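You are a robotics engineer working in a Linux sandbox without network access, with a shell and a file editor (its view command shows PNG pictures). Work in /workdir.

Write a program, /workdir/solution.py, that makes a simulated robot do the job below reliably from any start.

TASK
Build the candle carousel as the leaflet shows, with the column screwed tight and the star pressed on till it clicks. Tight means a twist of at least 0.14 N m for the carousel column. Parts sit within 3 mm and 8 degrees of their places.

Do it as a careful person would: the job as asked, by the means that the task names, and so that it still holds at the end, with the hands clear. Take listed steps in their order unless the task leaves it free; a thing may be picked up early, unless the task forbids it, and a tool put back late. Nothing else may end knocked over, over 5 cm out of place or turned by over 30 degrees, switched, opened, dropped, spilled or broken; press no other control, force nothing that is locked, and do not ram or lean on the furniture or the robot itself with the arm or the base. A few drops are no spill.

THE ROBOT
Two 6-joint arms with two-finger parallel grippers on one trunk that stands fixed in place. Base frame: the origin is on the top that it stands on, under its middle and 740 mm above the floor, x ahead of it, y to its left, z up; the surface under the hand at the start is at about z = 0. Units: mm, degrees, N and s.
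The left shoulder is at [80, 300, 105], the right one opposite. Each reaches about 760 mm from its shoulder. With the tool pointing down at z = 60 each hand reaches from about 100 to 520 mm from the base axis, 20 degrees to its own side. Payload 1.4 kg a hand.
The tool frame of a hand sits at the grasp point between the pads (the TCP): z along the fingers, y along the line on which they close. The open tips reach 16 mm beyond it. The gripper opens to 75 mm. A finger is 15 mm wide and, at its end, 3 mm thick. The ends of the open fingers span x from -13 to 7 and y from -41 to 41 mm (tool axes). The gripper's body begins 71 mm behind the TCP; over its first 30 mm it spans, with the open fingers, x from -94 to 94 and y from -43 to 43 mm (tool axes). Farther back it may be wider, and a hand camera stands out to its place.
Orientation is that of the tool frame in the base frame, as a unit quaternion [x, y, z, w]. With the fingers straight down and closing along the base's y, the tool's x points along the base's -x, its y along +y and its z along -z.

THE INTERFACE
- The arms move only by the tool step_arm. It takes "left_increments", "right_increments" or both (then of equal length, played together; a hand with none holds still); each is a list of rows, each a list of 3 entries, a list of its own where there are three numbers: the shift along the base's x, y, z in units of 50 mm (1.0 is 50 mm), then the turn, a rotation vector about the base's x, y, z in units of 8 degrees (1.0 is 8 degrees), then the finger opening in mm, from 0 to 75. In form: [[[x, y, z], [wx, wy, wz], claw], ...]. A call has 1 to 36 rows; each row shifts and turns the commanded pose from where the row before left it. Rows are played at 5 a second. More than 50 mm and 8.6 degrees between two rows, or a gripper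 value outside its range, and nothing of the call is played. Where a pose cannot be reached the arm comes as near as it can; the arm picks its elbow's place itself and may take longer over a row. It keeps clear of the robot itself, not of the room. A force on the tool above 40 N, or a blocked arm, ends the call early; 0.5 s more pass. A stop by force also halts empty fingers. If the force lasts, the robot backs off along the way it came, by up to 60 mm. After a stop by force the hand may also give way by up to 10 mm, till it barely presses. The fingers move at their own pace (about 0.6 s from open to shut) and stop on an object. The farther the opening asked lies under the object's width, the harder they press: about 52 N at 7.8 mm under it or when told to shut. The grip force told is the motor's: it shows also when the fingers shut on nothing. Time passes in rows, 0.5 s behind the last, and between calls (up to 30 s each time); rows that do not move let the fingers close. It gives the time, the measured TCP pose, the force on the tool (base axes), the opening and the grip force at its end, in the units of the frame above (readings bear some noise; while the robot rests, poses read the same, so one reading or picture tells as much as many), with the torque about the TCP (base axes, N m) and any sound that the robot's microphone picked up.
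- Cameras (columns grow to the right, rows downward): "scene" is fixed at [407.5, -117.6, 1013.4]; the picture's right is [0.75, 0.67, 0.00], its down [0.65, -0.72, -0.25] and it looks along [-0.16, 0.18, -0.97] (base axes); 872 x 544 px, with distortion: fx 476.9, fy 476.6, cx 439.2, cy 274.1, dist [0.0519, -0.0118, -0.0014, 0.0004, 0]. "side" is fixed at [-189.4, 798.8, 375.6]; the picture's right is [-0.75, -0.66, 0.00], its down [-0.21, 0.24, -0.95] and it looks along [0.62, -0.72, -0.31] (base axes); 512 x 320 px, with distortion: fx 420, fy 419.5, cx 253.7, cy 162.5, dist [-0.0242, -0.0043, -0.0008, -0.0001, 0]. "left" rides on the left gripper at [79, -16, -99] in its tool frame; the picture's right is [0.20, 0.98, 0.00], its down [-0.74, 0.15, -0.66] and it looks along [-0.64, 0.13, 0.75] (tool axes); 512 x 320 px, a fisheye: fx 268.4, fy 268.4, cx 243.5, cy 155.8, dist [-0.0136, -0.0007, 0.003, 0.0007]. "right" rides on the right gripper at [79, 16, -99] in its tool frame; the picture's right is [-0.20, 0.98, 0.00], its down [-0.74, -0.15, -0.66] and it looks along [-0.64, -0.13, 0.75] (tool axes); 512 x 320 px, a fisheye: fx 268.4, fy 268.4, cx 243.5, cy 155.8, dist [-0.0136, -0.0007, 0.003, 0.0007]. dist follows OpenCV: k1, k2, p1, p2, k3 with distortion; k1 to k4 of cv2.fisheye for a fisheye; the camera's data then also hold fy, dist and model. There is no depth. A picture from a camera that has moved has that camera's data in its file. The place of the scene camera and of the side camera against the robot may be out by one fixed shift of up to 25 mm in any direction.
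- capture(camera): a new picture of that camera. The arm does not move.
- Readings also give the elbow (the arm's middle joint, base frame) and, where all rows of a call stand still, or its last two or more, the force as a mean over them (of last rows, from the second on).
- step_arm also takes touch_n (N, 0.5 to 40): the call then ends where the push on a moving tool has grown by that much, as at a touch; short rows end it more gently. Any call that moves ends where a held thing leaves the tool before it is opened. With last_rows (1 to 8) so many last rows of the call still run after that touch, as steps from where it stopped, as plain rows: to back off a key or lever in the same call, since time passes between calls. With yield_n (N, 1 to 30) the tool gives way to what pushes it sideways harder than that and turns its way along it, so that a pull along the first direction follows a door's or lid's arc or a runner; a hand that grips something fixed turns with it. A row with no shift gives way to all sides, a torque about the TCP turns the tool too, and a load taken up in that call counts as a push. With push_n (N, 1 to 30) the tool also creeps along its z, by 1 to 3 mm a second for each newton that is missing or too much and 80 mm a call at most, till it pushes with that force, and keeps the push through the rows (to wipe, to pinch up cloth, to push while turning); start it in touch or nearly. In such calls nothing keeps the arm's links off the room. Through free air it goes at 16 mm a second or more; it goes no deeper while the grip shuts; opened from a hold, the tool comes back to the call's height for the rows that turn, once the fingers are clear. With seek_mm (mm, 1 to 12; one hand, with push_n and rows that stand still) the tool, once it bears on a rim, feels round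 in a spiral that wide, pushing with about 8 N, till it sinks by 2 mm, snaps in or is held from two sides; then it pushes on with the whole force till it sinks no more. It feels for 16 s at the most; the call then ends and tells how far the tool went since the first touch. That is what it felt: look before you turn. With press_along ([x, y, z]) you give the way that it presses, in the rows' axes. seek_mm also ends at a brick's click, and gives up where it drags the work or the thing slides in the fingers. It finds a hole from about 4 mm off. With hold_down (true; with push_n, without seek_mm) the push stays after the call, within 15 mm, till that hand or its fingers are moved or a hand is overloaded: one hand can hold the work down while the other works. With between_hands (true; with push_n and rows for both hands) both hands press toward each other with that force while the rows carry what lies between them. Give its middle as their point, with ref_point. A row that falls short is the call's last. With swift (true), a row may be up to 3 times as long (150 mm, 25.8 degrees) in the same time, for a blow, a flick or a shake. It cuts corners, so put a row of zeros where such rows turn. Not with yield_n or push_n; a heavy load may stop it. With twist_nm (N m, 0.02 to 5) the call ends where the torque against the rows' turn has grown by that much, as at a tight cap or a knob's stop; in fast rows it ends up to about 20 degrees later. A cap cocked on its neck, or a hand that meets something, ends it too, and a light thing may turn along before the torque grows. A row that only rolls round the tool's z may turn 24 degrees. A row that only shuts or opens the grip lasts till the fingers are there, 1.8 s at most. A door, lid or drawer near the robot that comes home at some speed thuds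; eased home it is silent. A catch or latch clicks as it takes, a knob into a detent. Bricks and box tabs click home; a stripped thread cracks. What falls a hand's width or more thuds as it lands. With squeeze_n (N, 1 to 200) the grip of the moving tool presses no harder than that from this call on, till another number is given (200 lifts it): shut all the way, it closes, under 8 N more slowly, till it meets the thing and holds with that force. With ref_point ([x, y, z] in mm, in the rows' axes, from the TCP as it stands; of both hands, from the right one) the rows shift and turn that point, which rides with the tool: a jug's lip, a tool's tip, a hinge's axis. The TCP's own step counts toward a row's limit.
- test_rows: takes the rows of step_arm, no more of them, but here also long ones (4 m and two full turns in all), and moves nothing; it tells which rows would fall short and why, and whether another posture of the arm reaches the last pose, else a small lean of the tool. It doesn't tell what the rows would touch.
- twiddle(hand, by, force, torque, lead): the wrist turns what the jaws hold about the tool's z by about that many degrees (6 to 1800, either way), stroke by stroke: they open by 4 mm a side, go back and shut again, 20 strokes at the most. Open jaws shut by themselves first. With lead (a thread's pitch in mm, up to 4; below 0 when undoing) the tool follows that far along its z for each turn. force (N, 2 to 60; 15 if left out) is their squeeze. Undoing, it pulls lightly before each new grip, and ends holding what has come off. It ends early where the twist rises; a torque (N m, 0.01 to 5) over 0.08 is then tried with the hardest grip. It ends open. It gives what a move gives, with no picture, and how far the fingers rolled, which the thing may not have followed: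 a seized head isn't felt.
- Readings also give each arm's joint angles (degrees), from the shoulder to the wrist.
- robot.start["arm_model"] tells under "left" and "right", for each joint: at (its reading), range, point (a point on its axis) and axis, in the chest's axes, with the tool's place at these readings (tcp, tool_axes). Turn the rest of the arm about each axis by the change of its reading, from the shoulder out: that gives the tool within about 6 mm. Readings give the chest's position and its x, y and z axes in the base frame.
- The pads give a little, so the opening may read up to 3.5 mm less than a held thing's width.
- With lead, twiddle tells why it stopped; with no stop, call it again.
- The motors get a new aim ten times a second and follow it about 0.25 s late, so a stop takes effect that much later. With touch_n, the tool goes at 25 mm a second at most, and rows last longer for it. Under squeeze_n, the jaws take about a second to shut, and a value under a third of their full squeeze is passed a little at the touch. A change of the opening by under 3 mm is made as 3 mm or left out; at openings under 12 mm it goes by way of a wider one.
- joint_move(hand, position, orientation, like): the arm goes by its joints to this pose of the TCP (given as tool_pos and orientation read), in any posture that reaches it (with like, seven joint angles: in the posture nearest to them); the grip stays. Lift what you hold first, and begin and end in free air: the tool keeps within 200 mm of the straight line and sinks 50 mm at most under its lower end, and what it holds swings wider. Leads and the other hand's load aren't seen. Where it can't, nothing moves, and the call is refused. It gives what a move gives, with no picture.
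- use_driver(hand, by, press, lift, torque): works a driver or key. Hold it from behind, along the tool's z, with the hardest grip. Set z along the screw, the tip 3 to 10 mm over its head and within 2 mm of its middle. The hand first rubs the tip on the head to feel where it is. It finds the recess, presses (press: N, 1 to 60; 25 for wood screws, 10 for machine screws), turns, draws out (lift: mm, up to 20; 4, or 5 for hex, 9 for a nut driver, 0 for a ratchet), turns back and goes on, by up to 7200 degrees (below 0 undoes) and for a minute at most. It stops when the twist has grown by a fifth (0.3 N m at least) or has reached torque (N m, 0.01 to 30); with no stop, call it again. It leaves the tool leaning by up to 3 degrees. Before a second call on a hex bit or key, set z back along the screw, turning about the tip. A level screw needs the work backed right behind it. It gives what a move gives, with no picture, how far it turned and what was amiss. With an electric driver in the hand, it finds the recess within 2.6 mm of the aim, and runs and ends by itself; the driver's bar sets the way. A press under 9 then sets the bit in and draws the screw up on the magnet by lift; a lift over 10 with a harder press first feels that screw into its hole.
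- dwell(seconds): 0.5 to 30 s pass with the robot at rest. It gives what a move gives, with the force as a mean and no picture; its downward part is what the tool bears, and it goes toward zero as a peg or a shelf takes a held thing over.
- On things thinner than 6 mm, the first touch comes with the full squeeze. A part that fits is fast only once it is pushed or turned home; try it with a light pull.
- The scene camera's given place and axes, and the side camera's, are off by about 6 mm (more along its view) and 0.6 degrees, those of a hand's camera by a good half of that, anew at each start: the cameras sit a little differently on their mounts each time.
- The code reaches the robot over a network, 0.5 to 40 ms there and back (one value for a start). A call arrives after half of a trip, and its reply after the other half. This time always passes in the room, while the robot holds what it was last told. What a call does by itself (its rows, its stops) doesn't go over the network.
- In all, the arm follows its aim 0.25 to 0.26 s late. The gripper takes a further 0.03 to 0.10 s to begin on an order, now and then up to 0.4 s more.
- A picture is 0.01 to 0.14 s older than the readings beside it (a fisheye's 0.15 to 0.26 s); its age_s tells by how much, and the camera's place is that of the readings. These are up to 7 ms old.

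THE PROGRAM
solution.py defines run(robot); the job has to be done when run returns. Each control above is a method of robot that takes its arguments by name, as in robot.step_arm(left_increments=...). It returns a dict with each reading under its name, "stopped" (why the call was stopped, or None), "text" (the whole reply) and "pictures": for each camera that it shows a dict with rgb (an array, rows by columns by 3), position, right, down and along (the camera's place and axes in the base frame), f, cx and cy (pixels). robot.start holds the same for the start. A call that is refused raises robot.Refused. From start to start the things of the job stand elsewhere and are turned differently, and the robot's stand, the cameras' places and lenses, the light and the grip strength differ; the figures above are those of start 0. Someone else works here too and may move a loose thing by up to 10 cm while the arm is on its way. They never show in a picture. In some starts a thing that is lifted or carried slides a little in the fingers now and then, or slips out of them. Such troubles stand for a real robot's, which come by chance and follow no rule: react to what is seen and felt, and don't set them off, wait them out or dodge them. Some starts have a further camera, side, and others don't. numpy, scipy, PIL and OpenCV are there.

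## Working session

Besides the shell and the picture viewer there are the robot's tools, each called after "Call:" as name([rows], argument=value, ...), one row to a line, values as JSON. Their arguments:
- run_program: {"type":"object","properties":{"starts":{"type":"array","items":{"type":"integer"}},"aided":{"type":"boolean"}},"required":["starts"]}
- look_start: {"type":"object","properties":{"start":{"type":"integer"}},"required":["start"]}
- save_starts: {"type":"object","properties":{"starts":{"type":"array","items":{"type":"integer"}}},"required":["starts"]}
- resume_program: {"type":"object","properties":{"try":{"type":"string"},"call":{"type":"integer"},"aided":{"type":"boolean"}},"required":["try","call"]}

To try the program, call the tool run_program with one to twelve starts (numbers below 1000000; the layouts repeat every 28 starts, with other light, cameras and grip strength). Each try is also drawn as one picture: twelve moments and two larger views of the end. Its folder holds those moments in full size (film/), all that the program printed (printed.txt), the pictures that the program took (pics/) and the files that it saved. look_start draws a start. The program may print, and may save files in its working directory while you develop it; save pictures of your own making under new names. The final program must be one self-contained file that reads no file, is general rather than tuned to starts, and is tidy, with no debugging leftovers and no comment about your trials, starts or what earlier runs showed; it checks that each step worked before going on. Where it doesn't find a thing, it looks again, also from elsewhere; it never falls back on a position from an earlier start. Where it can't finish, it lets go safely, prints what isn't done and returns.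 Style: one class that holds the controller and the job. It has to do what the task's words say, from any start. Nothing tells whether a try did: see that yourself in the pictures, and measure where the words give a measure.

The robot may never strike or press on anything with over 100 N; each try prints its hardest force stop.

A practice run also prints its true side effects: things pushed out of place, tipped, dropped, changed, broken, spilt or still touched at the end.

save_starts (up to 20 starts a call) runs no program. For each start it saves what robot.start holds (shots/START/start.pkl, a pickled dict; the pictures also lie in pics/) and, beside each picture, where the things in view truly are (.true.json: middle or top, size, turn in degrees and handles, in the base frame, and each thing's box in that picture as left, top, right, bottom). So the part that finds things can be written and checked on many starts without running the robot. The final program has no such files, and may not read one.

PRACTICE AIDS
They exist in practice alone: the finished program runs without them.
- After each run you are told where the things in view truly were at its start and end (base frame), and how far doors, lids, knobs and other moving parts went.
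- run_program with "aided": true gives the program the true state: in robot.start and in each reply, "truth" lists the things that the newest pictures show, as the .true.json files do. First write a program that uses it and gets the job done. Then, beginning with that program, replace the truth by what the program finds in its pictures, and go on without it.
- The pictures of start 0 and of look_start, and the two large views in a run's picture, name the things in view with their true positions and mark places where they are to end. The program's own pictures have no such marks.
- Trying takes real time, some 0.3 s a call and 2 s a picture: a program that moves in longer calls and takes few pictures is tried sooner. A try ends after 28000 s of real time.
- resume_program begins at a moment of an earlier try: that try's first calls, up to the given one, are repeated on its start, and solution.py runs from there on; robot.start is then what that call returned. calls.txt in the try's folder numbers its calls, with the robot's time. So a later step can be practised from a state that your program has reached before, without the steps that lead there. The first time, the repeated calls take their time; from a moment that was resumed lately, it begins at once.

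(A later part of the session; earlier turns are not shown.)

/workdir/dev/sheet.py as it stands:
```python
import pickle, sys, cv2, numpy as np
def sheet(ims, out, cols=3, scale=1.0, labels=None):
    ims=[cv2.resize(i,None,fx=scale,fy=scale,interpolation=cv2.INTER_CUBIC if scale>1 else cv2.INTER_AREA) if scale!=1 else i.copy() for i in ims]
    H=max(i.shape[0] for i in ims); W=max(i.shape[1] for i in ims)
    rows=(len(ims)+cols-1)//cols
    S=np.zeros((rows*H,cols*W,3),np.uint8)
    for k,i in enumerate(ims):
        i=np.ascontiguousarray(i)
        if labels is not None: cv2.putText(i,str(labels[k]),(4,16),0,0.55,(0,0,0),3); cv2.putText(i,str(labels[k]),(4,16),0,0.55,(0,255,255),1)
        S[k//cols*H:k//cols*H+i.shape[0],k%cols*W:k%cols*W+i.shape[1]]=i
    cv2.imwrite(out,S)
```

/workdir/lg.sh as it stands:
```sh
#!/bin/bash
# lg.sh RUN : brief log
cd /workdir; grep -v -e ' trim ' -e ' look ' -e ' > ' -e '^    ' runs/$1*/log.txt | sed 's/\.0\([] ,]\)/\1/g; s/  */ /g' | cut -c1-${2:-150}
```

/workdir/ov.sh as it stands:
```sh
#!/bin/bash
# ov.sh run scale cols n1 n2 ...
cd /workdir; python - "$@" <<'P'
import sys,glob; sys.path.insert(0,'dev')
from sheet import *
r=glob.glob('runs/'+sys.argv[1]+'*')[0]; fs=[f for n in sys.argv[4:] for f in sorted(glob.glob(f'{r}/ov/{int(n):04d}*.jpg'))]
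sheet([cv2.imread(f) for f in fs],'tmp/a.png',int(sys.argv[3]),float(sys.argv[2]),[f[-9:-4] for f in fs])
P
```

```bash
cd /workdir; ./lg.sh 023_start9 170 | head -150
```

```text
 6 1 eye left [0.87 0.81] [ 8.48 0.88 -2.27]
 12 1 eye right [0.82 0.93] [ 1.47 -0.17 -3.85]
 21 4 hunt mat scene True [0.86 0.85 0.6 0.85 0.62 0.86] [298. 130. -0.] yaw 90 tilt 0 TRUE ([290, 150, 4], -90, 0)
 21 9 hunt dish scene True [0.74 0.73 0.75 0.74 0.43 0.75] [299. 131. 21.] yaw 0 tilt 0 TRUE ([290, 150, 21], -90, 0)
 21 11 hunt leaflet scene True [0.69 0.68 0.68 0.68 0.68 0.69] [577. 358. 132.] yaw -89 tilt 0 TRUE ([550, 377, 133], -89, 0)
 21 17 hunt rack scene True [0.64 0.4 0.43] [247. 382. 18.] yaw 90 tilt 0 TRUE ([220, 400, 18], -90, 0)
 21 19 hunt wheel scene True [0.88 0.88 0.88 0.51 0.27 0.37] [ 389. -208. 20.] yaw 17 tilt 0 TRUE ([362, -192, 20], -164, 0)
 21 22 hunt yoke scene True [0.25 0.35 0.32 0.67 0.38 0.66] [164. -29. 14.] yaw 30 tilt 17 TRUE ([134, -11, 22], -154, 8)
 21 24 hunt column scene True [0.66 0.43 0.66 0.4 0.18 0.09] [405. -13. 97.] yaw 0 tilt 0 TRUE ([380, 5, 97], -90, 0)
 21 26 hunt star scene True [0.81 0.52 0.37 0.49 0.45 0.38] [353. 293. 15.] yaw 90 tilt 99 TRUE ([326, 312, 15], 89, 100)
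 21 31 hunt bell scene True [0.77 0.79 0.26 0.57 0.54 0.08] [292. -10. 20.] yaw -0 tilt 0 TRUE ([265, 8, 20], -30, 0)
 21 36 hunt bell 2 scene True [0.77 0.26 0.49 0.1 0.09 0.56] [ 185. -254. 20.] yaw -0 tilt 0 TRUE ([157, -238, 20], 51, 0)
 21 37 hunt collar scene True [0.83 0.6 0.63 0.51 0.52] [411. 287. 19.] yaw -0 tilt 0 TRUE ([384, 308, 19], -91, 0)
 24 37 recover dish True [0.52 0.55 0.55] 711 moved [-13.8 7.6 0. ] [-0.1 -0.2 1.2]
 27 38 recover dish True [0.56 0.56 0.57] 435 moved [-1.3 3.3 -0. ] [-0. -0. -0.5]
 32 42 hunt column left True [0.38 0.38 0.59 0.24 0.17 0.41] [373. 4. 97.] yaw -0 tilt 0 TRUE ([380, 5, 97], -90, 0)
 36 43 recover dish True [0.24 0.29 0.38] 1046 moved [ 1.6 -0.9 -0.1] [-0.3 0. 0.4]
 43 46 recover dish True [0.6 0.6 0.59] 812 moved [-0.6 4.3 -0.1] [-0. 0.1 -0.9]
 49 48 CHECKPOINT column_0 call 49
 52 51 hunt column left False [0.13 0.24 0.33 0.13 0.34 0. ] [373. 7. 96.] yaw -10 tilt 1 TRUE ([380, 5, 97], -90, 0)
 55 53 hunt column right False [0.32 0.37 0.53 0.3 0.29 0.24] [374. 6. 96.] yaw -9 tilt 1 TRUE ([380, 5, 97], -90, 0)
 65 56 hunt column scene True [0.66 0.65 0.65 0.3 0.28 0.25] [372. 6. 97.] yaw 0 tilt 0 TRUE ([380, 5, 97], -90, 0)
 68 59 hunt column left False [0.14 0.28 0.28 0.36 0.18 0. ] [372. 6. 97.] yaw 0 tilt 0 TRUE ([380, 5, 97], -90, 0)
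 71 61 hunt column right False [0.38 0.53 0.31 0.22 0.31 0.3 ] [372. 6. 97.] yaw 0 tilt 0 TRUE ([380, 5, 97], -90, 0)
 74 66 hunt column left False [0.14 0.12 0.22 0.38 0.46 0.14] [372. 6. 97.] yaw 0 tilt 0 TRUE ([380, 5, 97], -90, 0)
 77 68 hunt column right False [0.44 0.55 0.33 0.42 0.3 0.43] [372. 6. 97.] yaw 0 tilt 0 TRUE ([380, 5, 97], -90, 0)
 79 70 hunt column right True [0.58 0.23 0.4 0.21 0.26 0.58] [374. 6. 97.] yaw 8 tilt 0 TRUE ([380, 5, 97], -90, 0)
 79 71 plan column right tilt 50 stop None
 81 71 recover column True [0.47 0.5 0.45] 301 moved [ 1.7 1.3 -0.1] [ 0.2 0.1 -0.3]
 83 72 recover column True [0.42 0.43 0.41] 336 moved [-2.5 -0.7 -0.1] [ 0.1 -0. -7.5]
 89 72 grip column gap 25.5 pad in part [-0.8 -0.4 80.3]
 99 75 offset [-6.2 -2.6 18.6] rot [-0.9 1.3 0. ] F [ 0.1 -1.6 -1.6] [('column', [288, 148, 132], -60, 3)]
 103 76 offset [ 1. 0.6 15.4] rot [-0.5 -0.6 -0. ] F [ 0. -0.9 -1.7] [('column', [291, 152, 130], -60, 1)]
 106 76 offset [-0.6 -0.3 0.3] rot [-0.4 -0. -0. ] F [-2.3 -5.4 -3.3] [('column', [291, 151, 115], -58, 0)]
 109 77 offset [-0.7 -0.2 0.3] rot [-0.3 -0.1 -0. ] F [-0.7 -2.4 0.6] [('column', [291, 151, 115], -58, 0)]
 113 78 offset [-0.6 -0.1 0.3] rot [-0.1 -0.3 -0. ] F [('column', [291, 151, 115], -58, 0)]
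 122 78 offset [-0.5 -0. 0.2] rot [-0.2 -0.4 -0. ] F [('column', [291, 151, 115], -177, 0)]
 130 79 offset [-0.4 0. -0.2] rot [-0.2 -0.4 -0. ] F [('column', [291, 151, 114], 63, 0)]
 137 79 offset [-0.3 0.1 -0.7] rot [-0.2 -0.4 -0. ] F [('column', [291, 151, 114], -55, 0)]
 144 80 offset [-0.3 0.1 -0.9] rot [-0.3 -0.4 -0. ] F [('column', [291, 151, 114], -175, 0)]
 151 80 offset [-0.3 0.1 -1.5] rot [-0.3 -0.3 -0. ] F [('column', [291, 151, 113], 67, 0)]
 158 81 offset [-0.2 0.1 -1.9] rot [-0.2 -0.3 -0. ] F [('column', [291, 151, 113], -52, 0)]
 165 82 offset [-0.3 0.1 -2.4] rot [-0.3 -0.3 -0. ] F [('column', [291, 150, 112], -171, 0)]
 172 82 offset [-0.2 0.1 -2.8] rot [-0.4 -0.3 -0. ] F [('column', [291, 150, 112], 72, 0)]
 180 83 offset [-0.2 0.1 -3.3] rot [-0.4 -0.3 -0. ] F [('column', [291, 150, 111], -47, 0)]
 203 83 offset [-0.5 -0.4 -0.7] rot [-0.2 -0.2 -0. ] F [('column', [290, 150, 111], -60, 0)]
 203 83 CHECKPOINT candle_0 call 203
 206 84 plan candle right tilt 58 stop None
 209 85 recover candle True [0.67 0.67 0.67] 82 moved [ 0.1 0.2 -0.2] [ 0.7 -0.3 -0.4]
 217 85 grip candle gap 14.3 pad in part [-0.3 0.1 53.6]
 222 86 reply ["left hand out of reach, approached as far as the arm can: row 18 (row 18: the arm would meet the robot's body; short by 8 mm and 0 degrees)"]
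 222 86 !! RuntimeError('the left hand was held up: out of reach')
 224 86 reply ["left hand out of reach, approached as far as the arm can: row 2 (row 2: the arm would meet the robot's body; short by 4 mm and 0 degrees)"]
 224 86 !! RuntimeError('the left hand was held up: out of reach')
 235 89 hunt candle left True [0.58 0.49 0.48 0.58 0.32 0.35] [193. 228. 46.] yaw -0 tilt 0 TRUE ([197, 229, 46], -90, 0)
 235 90 plan candle right tilt 42 stop None
 238 90 recover candle True [0.48 0.53 0.52] 105 moved [ 0.2 4.1 -0. ] [0.3 0.3 7.7]
 245 92 grip candle gap 14.3 pad in part [-0.2 -0.6 55.1]
 250 93 reply ["left hand out of reach, approached as far as the arm can: row 19 (row 19: the arm would meet the robot's body; short by 10 mm and 3 degrees)"]
 250 93 !! RuntimeError('the left hand was held up: out of reach')
 252 93 reply ["left hand out of reach, approached as far as the arm can: row 2 (row 2: the arm would meet the robot's body; short by 4 mm and 1 degrees)"]
 252 93 !! RuntimeError('the left hand was held up: out of reach')
 263 96 hunt candle left True [0.38 0.51 0.49 0.5 0.45 0.55] [401. 47. 46.] yaw 1 tilt 0 TRUE ([393, 49, 46], -128, 0)
 263 96 plan candle right tilt 42 stop None
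 266 97 recover candle True [0.46 0.61 0.56] 107 moved [-10.2 4.4 -0. ] [ 0.3 0.3 -12.3]
 274 97 grip candle gap 13.8 pad in part [-0.7 -0.7 53.1]
 279 99 reply ["left hand out of reach, approached as far as the arm can: row 19 (row 19: the arm would meet the robot's body; short by 9 mm and 2 degrees)"]
 279 99 !! RuntimeError('the left hand was held up: out of reach')
 285 100 offset [ 1. -0. 31.5] rot [ 0.2 -0.1 0. ] F [2.6 3.8 1.1] 
 288 101 offset [ 0.7 0.1 24.2] rot [ 0. 0.7 -0. ] F [-0.5 -0.4 -0.4] 
 291 102 offset [ 2.9 2.2 12.4] rot [-0.3 1.4 0. ] F [-0.2 0.7 -1.3] 
 294 103 offset [ 0.1 0.7 26.5] rot [ 0.1 -0.1 0. ] F [-2.6 -3.7 -1.1] 
 297 103 offset [ 2.8 2.3 11.4] rot [-0.4 0.6 0. ] F [-0.5 1.1 -0.7] 
 300 104 offset [ 1.6 -0.8 26.8] rot [ 0.1 -0.1 0. ] F [-2.6 -1.2 -1.1] 
 309 104 offset [ 1.4 -0.3 24.6] rot [ 0.2 0.2 -0. ] F [-0.5 -0.9 -0.9] 
 312 105 offset [ 0.6 0.5 24.8] rot [ 0.3 0.4 -0. ] F [-0.2 0.3 -0.7] 
 315 106 offset [ 2.8 2.3 11.6] rot [-0.4 1.4 0. ] F [ 0. -0.5 -1.4] 
 318 106 offset [ 0.3 0.5 25.7] rot [-0.4 0.3 0. ] F [ 0. -0.5 -1.7] 
 321 107 offset [ 2.3 1.9 10.6] rot [-1. 1.1 0. ] F [-2.2 -1.9 -1.6] 
 322 107 !! RuntimeError('the candle does not go in')
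 330 109 recover candle True [0.36 0.36 0.56] 111 moved [-5.1 -2.3 0.1] [ 0.2 0.2 15.4]
 333 111 hunt candle left True [0.41 0.41 0.49 0.46 0.5 0.49] [388. 60. 46.] yaw -13 tilt 0 TRUE ([396, 55, 46], -118, 0)
 333 112 plan candle right tilt 42 stop None
 336 112 recover candle True [0.55 0.55 0.42] 109 moved [ 1.8 -3.2 -0.1] [ 0.2 0.1 15.9]
 336 113 recover candle True [0.33 0.32 0.32] 109 moved [ 0.6 0.6 -0.1] [-0. -0. -0.4]
 338 113 recover candle True [0.34 0.34 0.34] 123 moved [ 2.3 1.8 -0.1] [-0. 0.1 0.7]
 342 114 grip candle gap 14.3 pad in part [-0.6 -1. 54.5]
 347 114 reply ["left hand out of reach, approached as far as the arm can: row 18 (row 18: the arm would meet the robot's body; short by 6 mm and 0 degrees)"]
 347 114 !! RuntimeError('the left hand was held up: out of reach')
 347 114 Traceback (most recent call last):
 File "solution.py", line 1777, in run
 File "solution.py", line 1662, in build
 File "solution.py", line 1731, in complete
 File "solution.py", line 1653, in complete
RuntimeError: the candle can't be mounted
```

```bash
cd /workdir && ./lg.sh 023_start32 170 | head -190
```

```text
 6 1 eye left [0.81 0.84] [-4.7 1.88 0.82]
 12 1 eye right [0.9 0.86] [1.54 0.27 2.65]
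 15 4 hunt mat scene True [0.84 0.84 0.64 0.57 0.59 0.64] [318. -0. -0.] yaw 89 tilt 0
 15 8 hunt dish scene True [0.62 0.75 0.62 0.63 0.74 0.75] [321. -2. 21.] yaw 1 tilt 0 TRUE ([330, 1, 21], -90, 0)
 15 10 hunt leaflet scene False [0.12 0.13 0.14 0.15 0.12 0.15] [ 0. 0. -8868.] yaw 0 tilt 0
 15 21 hunt rack scene True [0.76 0.52 0.52 0.36] [252. 249. 18.] yaw 90 tilt 0
 15 23 hunt wheel scene True [0.9 0.89 0.89 0.28 0.43 0.25] [ 431. -265. 20.] yaw -15 tilt 0 TRUE ([441, -266, 20], 29, 0)
 15 29 hunt yoke scene True [0.76 0.22 0.23 0.25 0.37 0.31] [ 284. -137. 22.] yaw 171 tilt 0 TRUE ([293, -137, 23], 171, 0)
 15 33 hunt column scene True [0.69 0.26 0.26 0.21 0.26 0.26] [ 408. -145. 97.] yaw 0 tilt 0 TRUE ([419, -145, 97], -90, 0)
 15 37 hunt star scene True [0.86 0.31 0.35 0.64 0.41 0.33] [351. 336. 15.] yaw 40 tilt 99 TRUE ([361, 338, 15], 41, 100)
 15 41 hunt bell scene True [0.77 0.81 0.6 0.47 0.49 0.48] [ 301. -396. 12.] yaw 0 tilt 1 TRUE ([312, -394, 20], 174, 0)
 15 45 hunt bell 2 scene True [0.6 0.81 0.14 0.45 0.37 0.43] [179. -16. 20.] yaw 0 tilt 1 TRUE ([189, -14, 20], 27, 0)
 15 45 hunt collar scene False [] [ 0. 0. -8989.] yaw 0 tilt 0 TRUE ([370, 261, 19], -180, 0)
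 19 45 recover dish True [0.59 0.58 0.57] 556 moved [ 5.2 -1.8 0. ] [ 0. -0.1 -3. ]
 22 46 recover dish True [0.65 0.64 0.64] 556 moved [ 2.9 -0.1 -0. ] [ 0. -0. 0.7]
 26 49 hunt leaflet scene False [0.15 0.15 0.15 0.14 0.11 0.14] [ 0. 0. -8868.] yaw 0 tilt 0
 29 49 recover leaflet False [0. 0. 0.] 0 moved [0. 0. 0.] [0. 0. 0.]
 29 52 hunt leaflet left False [0.16 0.19 0.22 0.14 0.17 0.17] [ 0. 0. -8868.] yaw 0 tilt 0 TRUE ([588, 200, 133], -90, 0)
 31 52 recover leaflet False [0. 0. 0.] 0 moved [0. 0. 0.] [0. 0. 0.]
 31 54 hunt leaflet left False [0.17 0.26 0.25 0.32 0.12 0.13] [ 0. 0. -8868.] yaw 0 tilt 0 TRUE ([588, 200, 133], -90, 0)
 33 54 recover leaflet False [0. 0. 0.] 0 moved [0. 0. 0.] [0. 0. 0.]
 33 57 hunt leaflet left False [0.17 0.26 0.22 0.25 0.23 0.23] [ 0. 0. -8868.] yaw 0 tilt 0 TRUE ([588, 200, 133], -90, 0)
 36 57 recover leaflet False [0. 0. 0.] 0 moved [0. 0. 0.] [0. 0. 0.]
 36 59 hunt leaflet right True [0.18 0.2 0.5 0.2 0.43 0.2 ] [570. 363. 132.] yaw -133 tilt 0 TRUE ([588, 200, 133], -90, 0)
 38 61 hunt column right True [0.18 0.22 0.69 0.17 0.43 0.19] [ 411. -147. 97.] yaw 1 tilt 0 TRUE ([419, -145, 97], -90, 0)
 56 65 CHECKPOINT column_0 call 56
 58 69 hunt column right True [0.67 0.15 0.15 0.16 0.37 0.26] [ 414. -146. 97.] yaw -6 tilt 0 TRUE ([419, -145, 97], -90, 0)
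 58 69 plan column left tilt 50 stop None
 61 70 recover column True [0.41 0.42 0.43] 277 moved [ 2. 0.5 -0.1] [-0.1 0.1 -7.1]
 63 70 recover column True [0.46 0.46 0.45] 319 moved [ 0.9 -0.9 -0.1] [-0. 0. 0.5]
 69 71 grip column gap 25.6 pad in part [-0.5 0.5 81. ]
 79 73 offset [-5. 5.2 13.6] rot [ 1.3 1.3 -0. ] F [-0.1 -0.3 -2.1] [('column', [327, 4, 129], -81, 2)]
 85 74 offset [ 0.3 -2.3 15.4] rot [-0.2 0.7 0. ] F [ 1.1 -2.4 -0.8] [('column', [331, -2, 130], -80, 1)]
 88 74 offset [ 0.6 -1.4 14.8] rot [ 0.3 0.5 -0. ] F [ 1.3 -1.5 -0.6] [('column', [331, -1, 130], -80, 1)]
 91 75 offset [-0.3 0.2 0.1] rot [ 0.3 0.3 -0. ] F [-1.9 -0.1 0. ] [('column', [330, 0, 115], -80, 0)]
 94 76 offset [-0.1 -0.1 0.2] rot [-0. -0.1 -0. ] F [ 0. -1.9 1.1] [('column', [330, 0, 115], -80, 0)]
 98 76 offset [0.1 0.1 0.1] rot [-0.2 0.1 0. ] F [('column', [330, 0, 115], -80, 0)]
 106 77 offset [ 0.1 0.2 -0.2] rot [-0.2 0.2 0. ] F [('column', [330, 0, 115], 161, 0)]
 113 78 offset [ 0.1 0.3 -0.6] rot [-0.2 0.3 0. ] F [('column', [330, 0, 114], 41, 0)]
 119 78 offset [ 0.1 0.3 -1.1] rot [-0.2 0.3 0. ] F [('column', [330, 0, 114], -79, 0)]
 125 79 offset [ 0. 0.3 -1.5] rot [-0.2 0.3 0. ] F [('column', [330, 0, 114], 161, 0)]
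 131 79 offset [-0. 0.3 -1.8] rot [-0.2 0.4 0. ] F [('column', [330, 0, 113], 41, 0)]
 138 80 offset [-0.1 0.3 -2.2] rot [-0.2 0.4 0. ] F [('column', [330, 0, 113], -79, 0)]
 145 80 offset [-0.1 0.3 -2.6] rot [-0.2 0.4 0. ] F [('column', [330, 0, 112], 161, 0)]
 151 81 offset [-0.1 0.3 -3.1] rot [-0.2 0.5 0. ] F [('column', [330, 0, 112], 40, 0)]
 158 81 offset [-0.2 0.3 -3.4] rot [-0.2 0.5 0. ] F [('column', [330, 0, 111], -72, 0)]
 172 82 offset [-0.7 -0.3 -0.1] rot [-0.2 0.5 0. ] F [('column', [330, 0, 111], -80, 0)]
 172 82 CHECKPOINT candle_0 call 172
 175 82 plan candle right tilt 42 stop None
 178 83 recover candle True [0.76 0.76 0.76] 87 moved [-0. 0.2 -0.3] [ 0.3 -0.3 -0.2]
 184 83 grip candle gap 14 pad in part [ 0.3 -0.1 54.3]
 194 85 offset [ 3.1 1.5 32.4] rot [-0.1 -0.5 -0. ] F [-1.2 0.1 -0.4] 
 197 86 offset [ 1.4 -0.4 26.7] rot [-0.5 0.4 0. ] F [-1.2 -0.1 -0.2] 
 200 86 offset [-0.3 0.2 8.9] rot [ 0.8 2.5 -0. ] F [ 0.2 0.6 -2.2] 
 203 87 offset [-0. -0.3 0.4] rot [ 0.3 0.4 -0. ] F [1. 1. 2.3] 
 207 87 offset [-0.6 -0.2 0.1] rot [ 0.4 0.1 -0. ] F 
 207 87 CHECKPOINT candle2_0 call 207
 210 88 plan candle 2 right tilt 35 stop None
 213 88 recover candle 2 True [0.71 0.72 0.71] 87 moved [-0.1 0. -0.2] [ 0.1 -0.2 -0.1]
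 219 89 grip candle 2 gap 14 pad in part [ 0.3 -0.1 53.4]
 229 90 offset [-0. 0.9 28.6] rot [ 0.1 0.1 -0. ] F [ 0.2 0.6 -0.9] 
 233 91 offset [ 1.3 0.2 24.4] rot [-0.1 -0.4 -0. ] F [ 0.5 -1.1 1.1] 
 236 91 offset [0.1 0.4 9.2] rot [ 0.3 1.5 -0. ] F [ 0.9 0.9 -0.3] 
 239 92 offset [-0.1 0.4 0.7] rot [ 0. -0. 0.] F [-1. -0.8 1.8] 
 243 92 offset [-0.4 0.5 0.5] rot [-0.2 0.1 0. ] F 
 243 92 CHECKPOINT candle3_0 call 243
 246 93 plan candle 3 left tilt 42 stop None
 248 94 recover candle 3 True [0.57 0.57 0.57] 87 moved [-0.3 -0.2 -0.9] [ 0. -0.4 0.5]
 253 94 grip candle 3 gap 14 pad in part [-0.5 1.8 54.3]
 263 96 offset [-1.2 1.4 32.2] rot [-0.4 0.3 0. ] F [-1.4 0.2 -0.3] 
 266 96 offset [ 1.2 -1.1 26.2] rot [-0.4 0.4 0. ] F [ 2.9 -2.1 -0.1] 
 269 96 offset [0.2 0.1 9.9] rot [ 1. 1.5 -0. ] F [0.5 0.1 0. ] 
 272 97 offset [-0.1 -0.2 0.7] rot [-0.2 -0.4 -0. ] F [-1.1 1. 0.3] 
 276 97 offset [-0.2 -0.1 0.1] rot [-0.1 -0.1 -0. ] F 
 276 97 CHECKPOINT candle4_0 call 276
 279 98 plan candle 4 left tilt 28 stop None
 281 99 recover candle 4 True [0.47 0.51 0.48] 91 moved [ 0.5 -0.1 -0.2] [ 0.1 0.3 -3.6]
 287 99 grip candle 4 gap 14 pad in part [-0.1 0.1 53.1]
 297 101 offset [-0.1 1. 32.3] rot [-0.2 -0.4 -0. ] F [-0.6 0.4 -0.7] 
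 297 102 recover candle 4 True [0.5 0.5 0.5] 115 moved [-2.2 2.3 0.6] [1. 1.2 0.5]
 301 102 offset [ 0.3 -1.4 26.1] rot [-0.8 0.1 0. ] F [-0.1 0.6 -0.9] 
 304 103 offset [-0.9 0.6 8.8] rot [ 1.2 0.9 -0. ] F [-1.8 0.6 -1.7] 
 307 104 offset [-0.4 0.1 0.4] rot [ 0.2 -0.2 0. ] F [-1.5 0.3 3.5] 
 311 104 offset [-0.4 0.1 0.5] rot [ 0.1 -0.1 0. ] F 
 311 104 CHECKPOINT yoke_0 call 311
 314 108 hunt yoke right True [0.84 0.84 0.27 0.14 0.12 0.18] [ 291. -140. 22.] yaw -9 tilt 0 TRUE ([293, -137, 23], 171, 0)
 314 108 plan yoke left tilt 35 stop None
 317 109 recover yoke True [0.71 0.71 0.71] 321 moved [ 0.2 -1.5 -0.1] [-0.2 0.2 0.9]
 325 110 grip yoke gap 20.8 pad in part [-0.7 0.7 14. ]
 332 111 offset [-0.2 -0.2 -0.2] rot [-0. 0. 0.] F [('column', [330, 0, 111], -80, 0)]
 335 111 offset [-1.5 -1.9 91.4] rot [0. 0.2 0.1] F [ 0.9 0. -1.4] [('yoke', [329, -1, 228], 179, 1)]
 338 112 offset [-0.4 1.1 83.6] rot [ 0.5 -0.2 0.6] F [ 2.5 -1.3 0.9] [('yoke', [330, 1, 220], 180, 1)]
 341 112 offset [ 0.6 -0.2 68.2] rot [1.4 0.5 0.6] F [ 0.9 -1.7 1.5] [('yoke', [331, 0, 205], 180, 2)]
 344 113 offset [ 0.1 -0.2 42.5] rot [ 0.4 -0.2 0.2] F [ 0.8 -2.4 0.9] [('yoke', [330, 0, 179], 179, 1)]
 347 113 offset [-0.4 -0.2 17.1] rot [ 0.2 -0.5 -0.3] F [ 0.2 0.3 -1.8] [('yoke', [330, 0, 154], 179, 1)]
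 350 114 offset [-0.2 -0.8 0.5] rot [-0.2 -0.4 0.2] F [ 0.7 -0.9 2.1] [('yoke', [330, 0, 137], 179, 0)]
 354 115 offset [-0.1 -0.6 0.4] rot [ 0.4 -0.2 0.2] F [('yoke', [330, 0, 137], 179, 0)]
 354 115 CHECKPOINT bell_0 call 354
 357 118 hunt bell right True [0.27 0.29 0.18 0.75 0.27 0.29] [ 314. -396. 17.] yaw -0 tilt 2 TRUE ([312, -394, 20], 174, 0)
 357 119 plan bell right tilt 28 stop None
 359 119 recover bell True [0.76 0.76 0.77] 133 moved [-1.5 0.2 1.7] [ 0.1 -0.3 0. ]
 365 119 grip bell gap 12.8 pad in part [ 1.1 -0.3 20.9]
 372 120 offset [-0.2 -0.4 0.5] rot [ 0.4 -0.2 0.2] F [('yoke', [330, 0, 137], 179, 0)]
 375 121 offset [-0.9 -0.4 39.9] rot [-0.1 0. 0. ] F [-1. -1.4 -0.3] [('bell', [189, -14, 20], 27, 0), ('bell', [280, -1, 178], -127, 1)]
 380 121 offset [-1.3 0.1 17.3] rot [ 0.1 0.5 -0. ] F [-0.1 0.2 0.6] [('bell', [189, -14, 20], 27, 0), ('bell', [280, -1, 156], -127, 1)]
 383 122 offset [-0.1 -0.1 6.3] rot [-0. 1.6 0. ] F [0.6 1. 1.9] [('bell', [189, -14, 20], 27, 0), ('bell', [281, 1, 145], -127, 0)]
 386 123 offset [0.6 1.1 0.3] rot [ 0.1 -0.3 0. ] F [1.9 2.5 2.8] [('bell', [189, -14, 20], 27, 0), ('bell', [280, 2, 139], -128, 2)]
 390 124 offset [0.4 0.5 0.3] rot [-1.9 -0.6 -0. ] F [('bell', [189, -14, 20], 27, 0), ('bell', [280, 2, 139], -128, 4)]
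 390 124 CHECKPOINT bell2_0 call 390
 393 126 hunt bell 2 right True [0.84 0.36 0.03 0.03 0.03 0.19] [187. -17. 21.] yaw -0 tilt 1 TRUE ([189, -14, 20], 27, 0)
 393 127 plan bell 2 left tilt 28 stop None
 396 128 recover bell 2 True [0.73 0.73 0.73] 136 moved [-0.9 0.1 0.1] [-0.6 -0.1 0. ]
 402 128 grip bell 2 gap 12.8 pad in part [ 0. -0.1 22.4]
 409 130 offset [-0.1 -0.3 0.7] rot [ 0. -0.4 -0.9] F [('yoke', [330, 0, 137], 178, 4)]
 412 130 offset [ 3.3 -2.7 35.9] rot [ 0.4 -0.3 0. ] F [ 2.5 -2.7 1.9] [('bell', [385, 0, 174], 87, 0), ('bell', [280, 2, 139], -128, 4)]
 424 131 offset [-1.7 0.7 16.8] rot [ 0.1 0.1 -0. ] F [ 2. -2.3 1.1] [('bell', [379, -2, 156], 86, 1), ('bell', [280, 2, 139], -128, 4)]
 427 131 offset [ 0.2 0.2 16.9] rot [-0. -0.5 -0. ] F [ 3.5 -2.4 1.8] [('bell', [380, -1, 156], 86, 1), ('bell', [280, 2, 139], -128, 4)]
 430 131 offset [ 0.8 -0.1 3. ] rot [ 0.1 -1.3 0. ] F [-1.3 1.6 -1.3] [('bell', [381, -2, 141], 86, 1), ('bell', [281, 3, 142], -129, 1)]
 433 132 offset [ 0.7 -0.3 2.3] rot [-1.7 -0. -0. ] F [-2.8 5. -1.9] [('bell', [381, -1, 139], 89, 2), ('bell', [281, 2, 145], -128, 4)]
 436 132 offset [1.1 0.3 2.7] rot [-0.6 -0.3 -0. ] F [-3.6 3. -1.6] [('bell', [381, 0, 139], 91, 2), ('bell', [282, 1, 145], -126, 4)]
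 440 132 offset [1.2 0.5 3.5] rot [-0.6 -0.7 -0. ] F [('bell', [380, 0, 141], 91, 0), ('bell', [281, 1, 141], -126, 0)]
 443 133 plan bell 2 left tilt 28 stop None
 446 133 recover bell 2 True [0.67 0.67 0.67] 98 moved [ 0.2 -0.1 0.1] [ 0. 0.1 -0. ]
 453 134 grip bell 2 gap 12.8 pad in part [ 0. -0. 20.9]
 456 134 offset [-0.5 -0.3 0.9] rot [-0.7 0.6 -0.9] F [('yoke', [330, 0, 137], 179, 0)]
 459 135 offset [ 0.4 -1.2 2.2] rot [-2.8 -0.6 -0. ] F [-1.7 1.4 -0.7] [('bell', [381, -1, 139], 92, 1), ('bell', [282, 2, 145], -127, 4)]
 462 135 offset [ 0.8 -0.7 2.9] rot [-1.1 -0.5 -0. ] F [ 0.8 -1.6 2. ] [('bell', [381, 0, 139], 94, 2), ('bell', [282, 1, 145], -126, 3)]
 466 136 offset [ 0.9 -0.3 3.1] rot [-1. -0.6 -0. ] F [('bell', [380, 0, 141], 92, 0), ('bell', [280, 1, 141], -126, 0)]
 469 136 plan bell 2 left tilt 28 stop None
 472 137 recover bell 2 True [0.66 0.65 0.66] 96 moved [ 0.1 -0.1 0.1] [ 0.3 -0.4 0.6]
 480 137 grip bell 2 gap 12.8 pad in part [-0.1 0.5 20.6]
 483 137 offset [-0.6 -0.2 0.8] rot [-0.3 0.9 -0.6] F [('yoke', [330, 0, 137], 178, 0)]
 486 138 offset [ 0.2 -1.2 2.3] rot [-2.6 -0. -0. ] F [-1.5 1.5 0.4] [('bell', [381, 0, 139], 94, 1), ('bell', [282, 1, 145], -127, 4)]
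 489 138 offset [ 0.4 -0.8 3. ] rot [-1.6 -0.5 -0. ] F [-1.6 1.6 -0.3] [('bell', [381, 0, 139], 94, 2), ('bell', [282, 1, 145], -127, 4)]
 493 139 offset [ 0.4 -0.7 3.3] rot [-1.1 -0.7 -0. ] F [('bell', [380, 0, 141], 94, 0), ('bell', [280, 1, 141], -127, 0)]
 496 139 plan bell 2 left tilt 28 stop None
 499 140 recover bell 2 True [0.6 0.6 0.6] 90 moved [-0.1 -0.4 0. ] [ 0.2 0.1 -0. ]
 507 140 grip bell 2 gap 12.8 pad in part [ 0.2 -0.7 21.1]
 510 141 offset [-0.6 -0.1 0.9] rot [-0.2 0.4 0.5] F [('yoke', [330, 0, 137], -180, 0)]
 513 141 offset [-1.7 -1.6 1.8] rot [-2.4 -0. -0. ] F [ 0.6 -1.6 3.4] [('bell', [381, -2, 139], 95, 1), ('bell', [282, 3, 145], -129, 4)]
 516 142 offset [-0.8 -1.1 2.7] rot [-2.1 -0.1 -0. ] F [-2.3 3.1 0.6] [('bell', [381, -2, 139], 96, 1), ('bell', [282, 3, 145], -128, 4)]
 520 142 offset [-0.4 -0.4 2.8] rot [-1.4 0.2 0. ] F [('bell', [379, -2, 141], 96, 0), ('bell', [281, 3, 141], -128, 0)]
 523 142 plan bell 2 left tilt 28 stop None
 526 143 recover bell 2 True [0.62 0.63 0.62] 97 moved [-0.2 -0.4 0.1] [ 0.2 -0.4 0.4]
 534 143 grip bell 2 gap 12.8 pad in part [-0.2 0.8 22.1]
 537 144 offset [-0.6 -0. 0.8] rot [-0. 0.2 -1.2] F [('yoke', [330, 0, 137], 178, 0)]
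 540 144 offset [-0.6 -1.3 1.3] rot [-2.3 0.2 0. ] F [ 0.6 -1.1 0.9] [('bell', [381, -3, 139], 98, 1), ('bell', [282, 3, 145], -129, 4)]
 544 145 offset [-0.5 -0.9 2.3] rot [-1. 0.8 0. ] F [('bell', [380, -2, 141], 97, 0), ('bell', [281, 3, 141], -129, 0)]
 544 145 CHECKPOINT collar_0 call 544
 549 145 hunt collar scene False [] [ 0. 0. -8989.] yaw 0 tilt 0 TRUE ([370, 261, 19], -180, 0)
 553 147 hunt collar left True [0.76 0.26 0.31 0.19 0.3 0.72] [364. 257. 19.] yaw -0 tilt 0 TRUE ([370, 261, 19], -180, 0)
 553 147 plan collar left tilt 35 stop None
 555 147 recover collar True [0.58 0.57 0.57] 63 moved [ 1. 2.8 -0.1] [ 0.1 -0.1 -0.1]
 557 148 recover collar True [0.37 0.37 0.37] 87 moved [-1.8 0.9 -0.1] [ 0.1 -0. 0.1]
 560 149 recover collar True [0.37 0.37 0.39] 104 moved [-2.1 1.2 -0.1] [0.1 0.1 0.6]
 564 150 recover collar True [0.37 0.37 0.38] 102 moved [ 0.1 -0.2 -0.1] [0.1 0. 0.2]
 565 150 reply ['stopped in row 1 (left hand): the held thing left the tool']
 565 150 grip collar gap 0 pad in part [-363.4 -257.7 7.7]
 565 150 !! RuntimeError('the left hand has missed the collar')
 568 150 hunt collar left False [] [360. 263. 19.] yaw 1 tilt 0 TRUE ([376, 253, 19], -113, 0)
 569 151 hunt collar left False [] [360. 263. 19.] yaw 1 tilt 0 TRUE ([376, 253, 19], -113, 0)
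 572 151 hunt collar scene False [] [360. 263. 19.] yaw 1 tilt 0 TRUE ([376, 253, 19], -113, 0)
 575 152 hunt collar left True [0.81 0.45] [372. 252. 19.] yaw 0 tilt 0 TRUE ([376, 253, 19], -113, 0)
 575 152 plan collar left tilt 35 stop None
 577 153 recover collar True [0.66 0.66 0.66] 48 moved [-0.3 2.7 -0.1] [ 0. -0.1 -0. ]
 579 154 recover collar True [0.54 0.54 0.55] 60 moved [-1.3 1.3 -0.1] [ 0.1 -0. 0.1]
 582 154 recover collar True [0.54 0.55 0.54] 71 moved [-1.6 1.6 -0.1] [0.1 0. 0.1]
 586 154 grip collar gap 0 pad in part [-368.4 -255.5 6.8]
 586 154 !! RuntimeError('the left hand has missed the collar')
 589 155 hunt collar left False [] [367. 257. 19.] yaw 0 tilt 0 TRUE ([380, 249, 19], -79, 0)
 590 155 hunt collar left False [] [367. 257. 19.] yaw 0 tilt 0 TRUE ([380, 249, 19], -79, 0)
 593 155 hunt collar scene False [] [367. 257. 19.] yaw 0 tilt 0 TRUE ([380, 249, 19], -79, 0)
 596 157 hunt collar left True [0.76 0.67 0.24 0.33 0.29 0.53] [376. 248. 19.] yaw -0 tilt 0 TRUE ([380, 249, 19], -79, 0)
 596 157 plan collar left tilt 35 stop None
 598 157 recover collar True [0.64 0.66 0.64] 47 moved [-0.6 2.2 -0.1] [ 0. -0.1 0. ]
 600 158 recover collar True [0.54 0.54 0.54] 57 moved [-1.5 1.2 -0. ] [0.1 0. 0. ]
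 603 159 recover collar True [0.52 0.52 0.52] 67 moved [-1.6 1.4 -0. ] [0.1 0. 0.2]
 609 159 grip collar gap 0 pad in part [-371.9 -251.6 6.4]
 609 159 !! RuntimeError('the left hand has missed the collar')
 612 160 hunt collar left False [0.22 0.59] [371. 253. 19.] yaw 0 tilt 0 TRUE ([384, 240, 19], -64, 0)
 613 160 hunt collar left False [0.23 0.55] [371. 253. 19.] yaw 0 tilt 0 TRUE ([384, 240, 19], -64, 0)
 616 161 hunt collar scene False [] [371. 253. 19.] yaw 0 tilt 0 TRUE ([384, 240, 19], -64, 0)
 619 162 hunt collar left True [0.75 0.43 0.35 0.75 0.44 0.38] [380. 240. 19.] yaw 0 tilt 0 TRUE ([384, 240, 19], -64, 0)
 619 163 plan collar left tilt 42 stop None
 621 163 recover collar True [0.6 0.59 0.59] 57 moved [-1. 2.6 -0.1] [ 0. -0. -0.]
 628 164 grip collar gap 0.8 pad in part [-376.7 -242.6 5.4]
 628 164 !! RuntimeError('the left hand has missed the collar')
 631 165 hunt collar left False [0.59 0.24 0.27] [376. 243. 19.] yaw 0 tilt 0 TRUE ([390, 235, 19], -106, 0)
 632 165 hunt collar left False [0.54 0.27 0.31] [376. 243. 19.] yaw 0 tilt 0 TRUE ([390, 235, 19], -106, 0)
 635 166 hunt collar scene False [] [376. 243. 19.] yaw 0 tilt 0 TRUE ([390, 235, 19], -106, 0)
```

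```bash
cd /workdir && sed -n '/CHECKPOINT collar_0/,/^ 587/p' runs/023_start32/log.txt | cut -c1-190 | head -50; ./ov.sh 023_start32 0.62 3 555 557 560 562 564 577 579 582; ls runs/023_start32/ov | sed -n '/055/,/059/p' | tr '\n' ' '
```

```text
 544   145  CHECKPOINT collar_0 call 544
 544   145  > mount collar
 544   145   > find collar
 544   145    > overview
 549   145    hunt collar scene False [] [    0.     0. -8989.] yaw 0 tilt 0 TRUE ([370.0, 261.0, 19.0], -180.0, 0)
 553   146    look mat:0.67/198 sur 11
 553   147    hunt collar left True [0.76 0.26 0.31 0.19 0.3  0.72] [364. 257.  19.] yaw -0 tilt 0 TRUE ([370.0, 261.0, 19.0], -180.0, 0)
 553   147   plan collar left tilt 35 stop None
 553   147   > pick left hand collar
 555   147    recover collar True [0.58 0.57 0.57] 63 moved [ 1.   2.8 -0.1] [ 0.1 -0.1 -0.1]
 555   148    look collar:0.49/69 sur 8
 557   148    look collar:0.25/81 sur 5 AMISS collar
 557   148    recover collar True [0.37 0.37 0.37] 87 moved [-1.8  0.9 -0.1] [ 0.1 -0.   0.1]
 559   148    trim [ 2.9 -0.  -1.2  0.  -0.2  0. ] -> [-0.3  0.4  0.5  0.   0.1  0. ] 1
 560   149    look collar:0.22/94 sur 3 AMISS collar
 560   149    recover collar True [0.37 0.37 0.39] 104 moved [-2.1  1.2 -0.1] [0.1 0.1 0.6]
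 563   149    trim [-2.   1.7  0.9  0.   0.1  0.4] -> [-0.5 -0.5  0.4 -0.2 -0.1 -0.1] 3
 564   150    look collar:0.37/102 column:0.36/13 sur 1 AMISS collar
 564   150    recover collar True [0.37 0.37 0.38] 102 moved [ 0.1 -0.2 -0.1] [0.1 0.  0.2]
 565   150      reply ['stopped in row 1 (left hand): the held thing left the tool']
 565   150    grip collar gap 0.0 pad in part [-363.4 -257.7    7.7]
 565   150    !! RuntimeError('the left hand has missed the collar')
 565   150  > back_off
 566   150  > mount collar
 566   150   > find collar
 568   150    look mat:0.53/90 collar:0.07/61 sur 1
 568   150    hunt collar left False [] [360. 263.  19.] yaw 1 tilt 0 TRUE ([376.0, 253.0, 19.0], -113.0, 0)
 569   151    look mat:0.54/90 collar:0.08/61 sur 0
 569   151    hunt collar left False [] [360. 263.  19.] yaw 1 tilt 0 TRUE ([376.0, 253.0, 19.0], -113.0, 0)
 569   151    > overview
 572   151    hunt collar scene False [] [360. 263.  19.] yaw 1 tilt 0 TRUE ([376.0, 253.0, 19.0], -113.0, 0)
 575   152    look mat:0.56/60 collar:0.06/66 sur 1
 575   152    hunt collar left True [0.81 0.45] [372. 252.  19.] yaw 0 tilt 0 TRUE ([376.0, 253.0, 19.0], -113.0, 0)
 575   152   plan collar left tilt 35 stop None
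 575   152   > pick left hand collar
 577   153    recover collar True [0.66 0.66 0.66] 48 moved [-0.3  2.7 -0.1] [ 0.  -0.1 -0. ]
 577   153    look collar:0.62/50 sur 3
 579   154    look collar:0.35/59 sur 2 AMISS collar
 579   154    recover collar True [0.54 0.54 0.55] 60 moved [-1.3  1.3 -0.1] [ 0.1 -0.   0.1]
 581   154    trim [ 0.1 -1.5 -2.9  0.1 -0.   0. ] -> [-0.7 -0.1  0.2  0.1 -0.2  0.2] 1
 582   154    look collar:0.29/66 bell:0.35/11 sur 2 AMISS collar
 582   154    recover collar True [0.54 0.55 0.54] 71 moved [-1.6  1.6 -0.1] [0.1 0.  0.1]
 584   154    trim [-2.   1.   0.7  0.2 -0.2  0.2] -> [-0.2  0.1  0.3  0.  -0.5 -0.2] 2
 585   154    look collar:0.53/69 bell:0.30/7 sur 1
 586   154    grip collar gap 0.0 pad in part [-368.4 -255.5    6.8]
 586   154    !! RuntimeError('the left hand has missed the collar')
 586   154  > back_off
 587   154  > mount collar
0553l.jpg 0555l.jpg 0557l.jpg 0560l.jpg 0564l.jpg 0568l.jpg 0569l.jpg 0572s.jpg 0575l.jpg 0577l.jpg 0579l.jpg 0582l.jpg 0585l.jpg 0589l.jpg 0590l.jpg 
```

View /workdir/tmp/a.png

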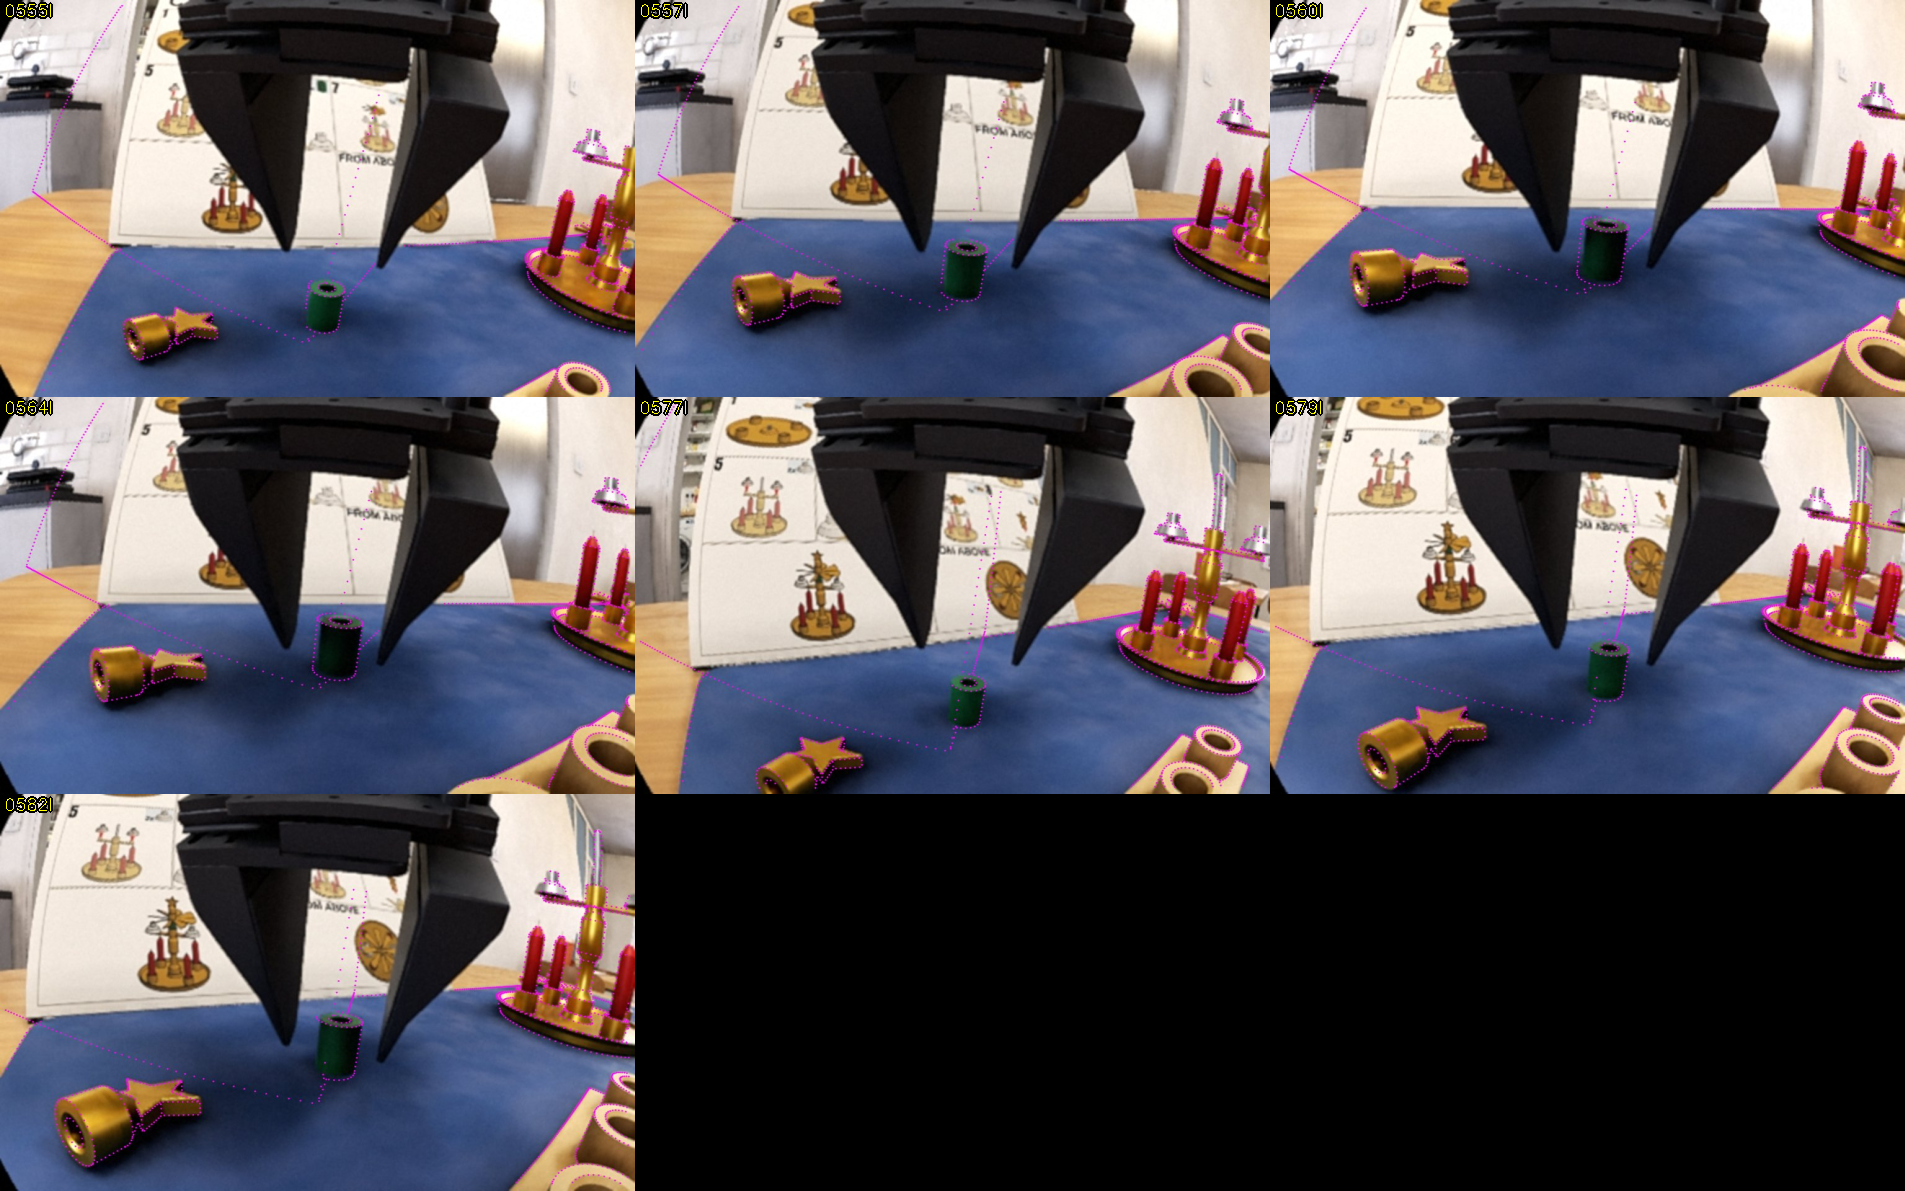

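```bash
cd /workdir && ls runs/023_start32 | head -40 | tr '\n' ' '; ls runs/023_start32/pics | wc -l; ls runs/023_start32/pics | sed -n '300,310p'; python - <<'P'
import cv2,numpy as np
ims=[]
for n in ['0555l','0557l','0564l','0577l','0582l','0585l']:
    im=cv2.imread(f'runs/023_start32/ov/{n}.jpg'); c=im[310:560,440:650]
    c=(255*(c/255.)**0.6).astype(np.uint8)
    ims.append(cv2.resize(c,None,fx=3,fy=3,interpolation=cv2.INTER_CUBIC))
cv2.imwrite('tmp/a.png',np.vstack([np.hstack(ims[:3]),np.hstack(ims[3:])]))
P
```

```text
calls.txt film film.png log.txt moves.txt ov pics printed.txt solution.py state_bell2_0.pkl state_bell_0.pkl state_candle2_0.pkl state_candle3_0.pkl state_candle4_0.pkl state_candle_0.pkl state_collar_0.pkl state_column_0.pkl state_yoke_0.pkl 594
378_right.png
381_left.json
381_left.png
382_right.json
382_right.png
384_left.json
384_left.png
385_right.json
385_right.png
387_left.json
387_left.png
```

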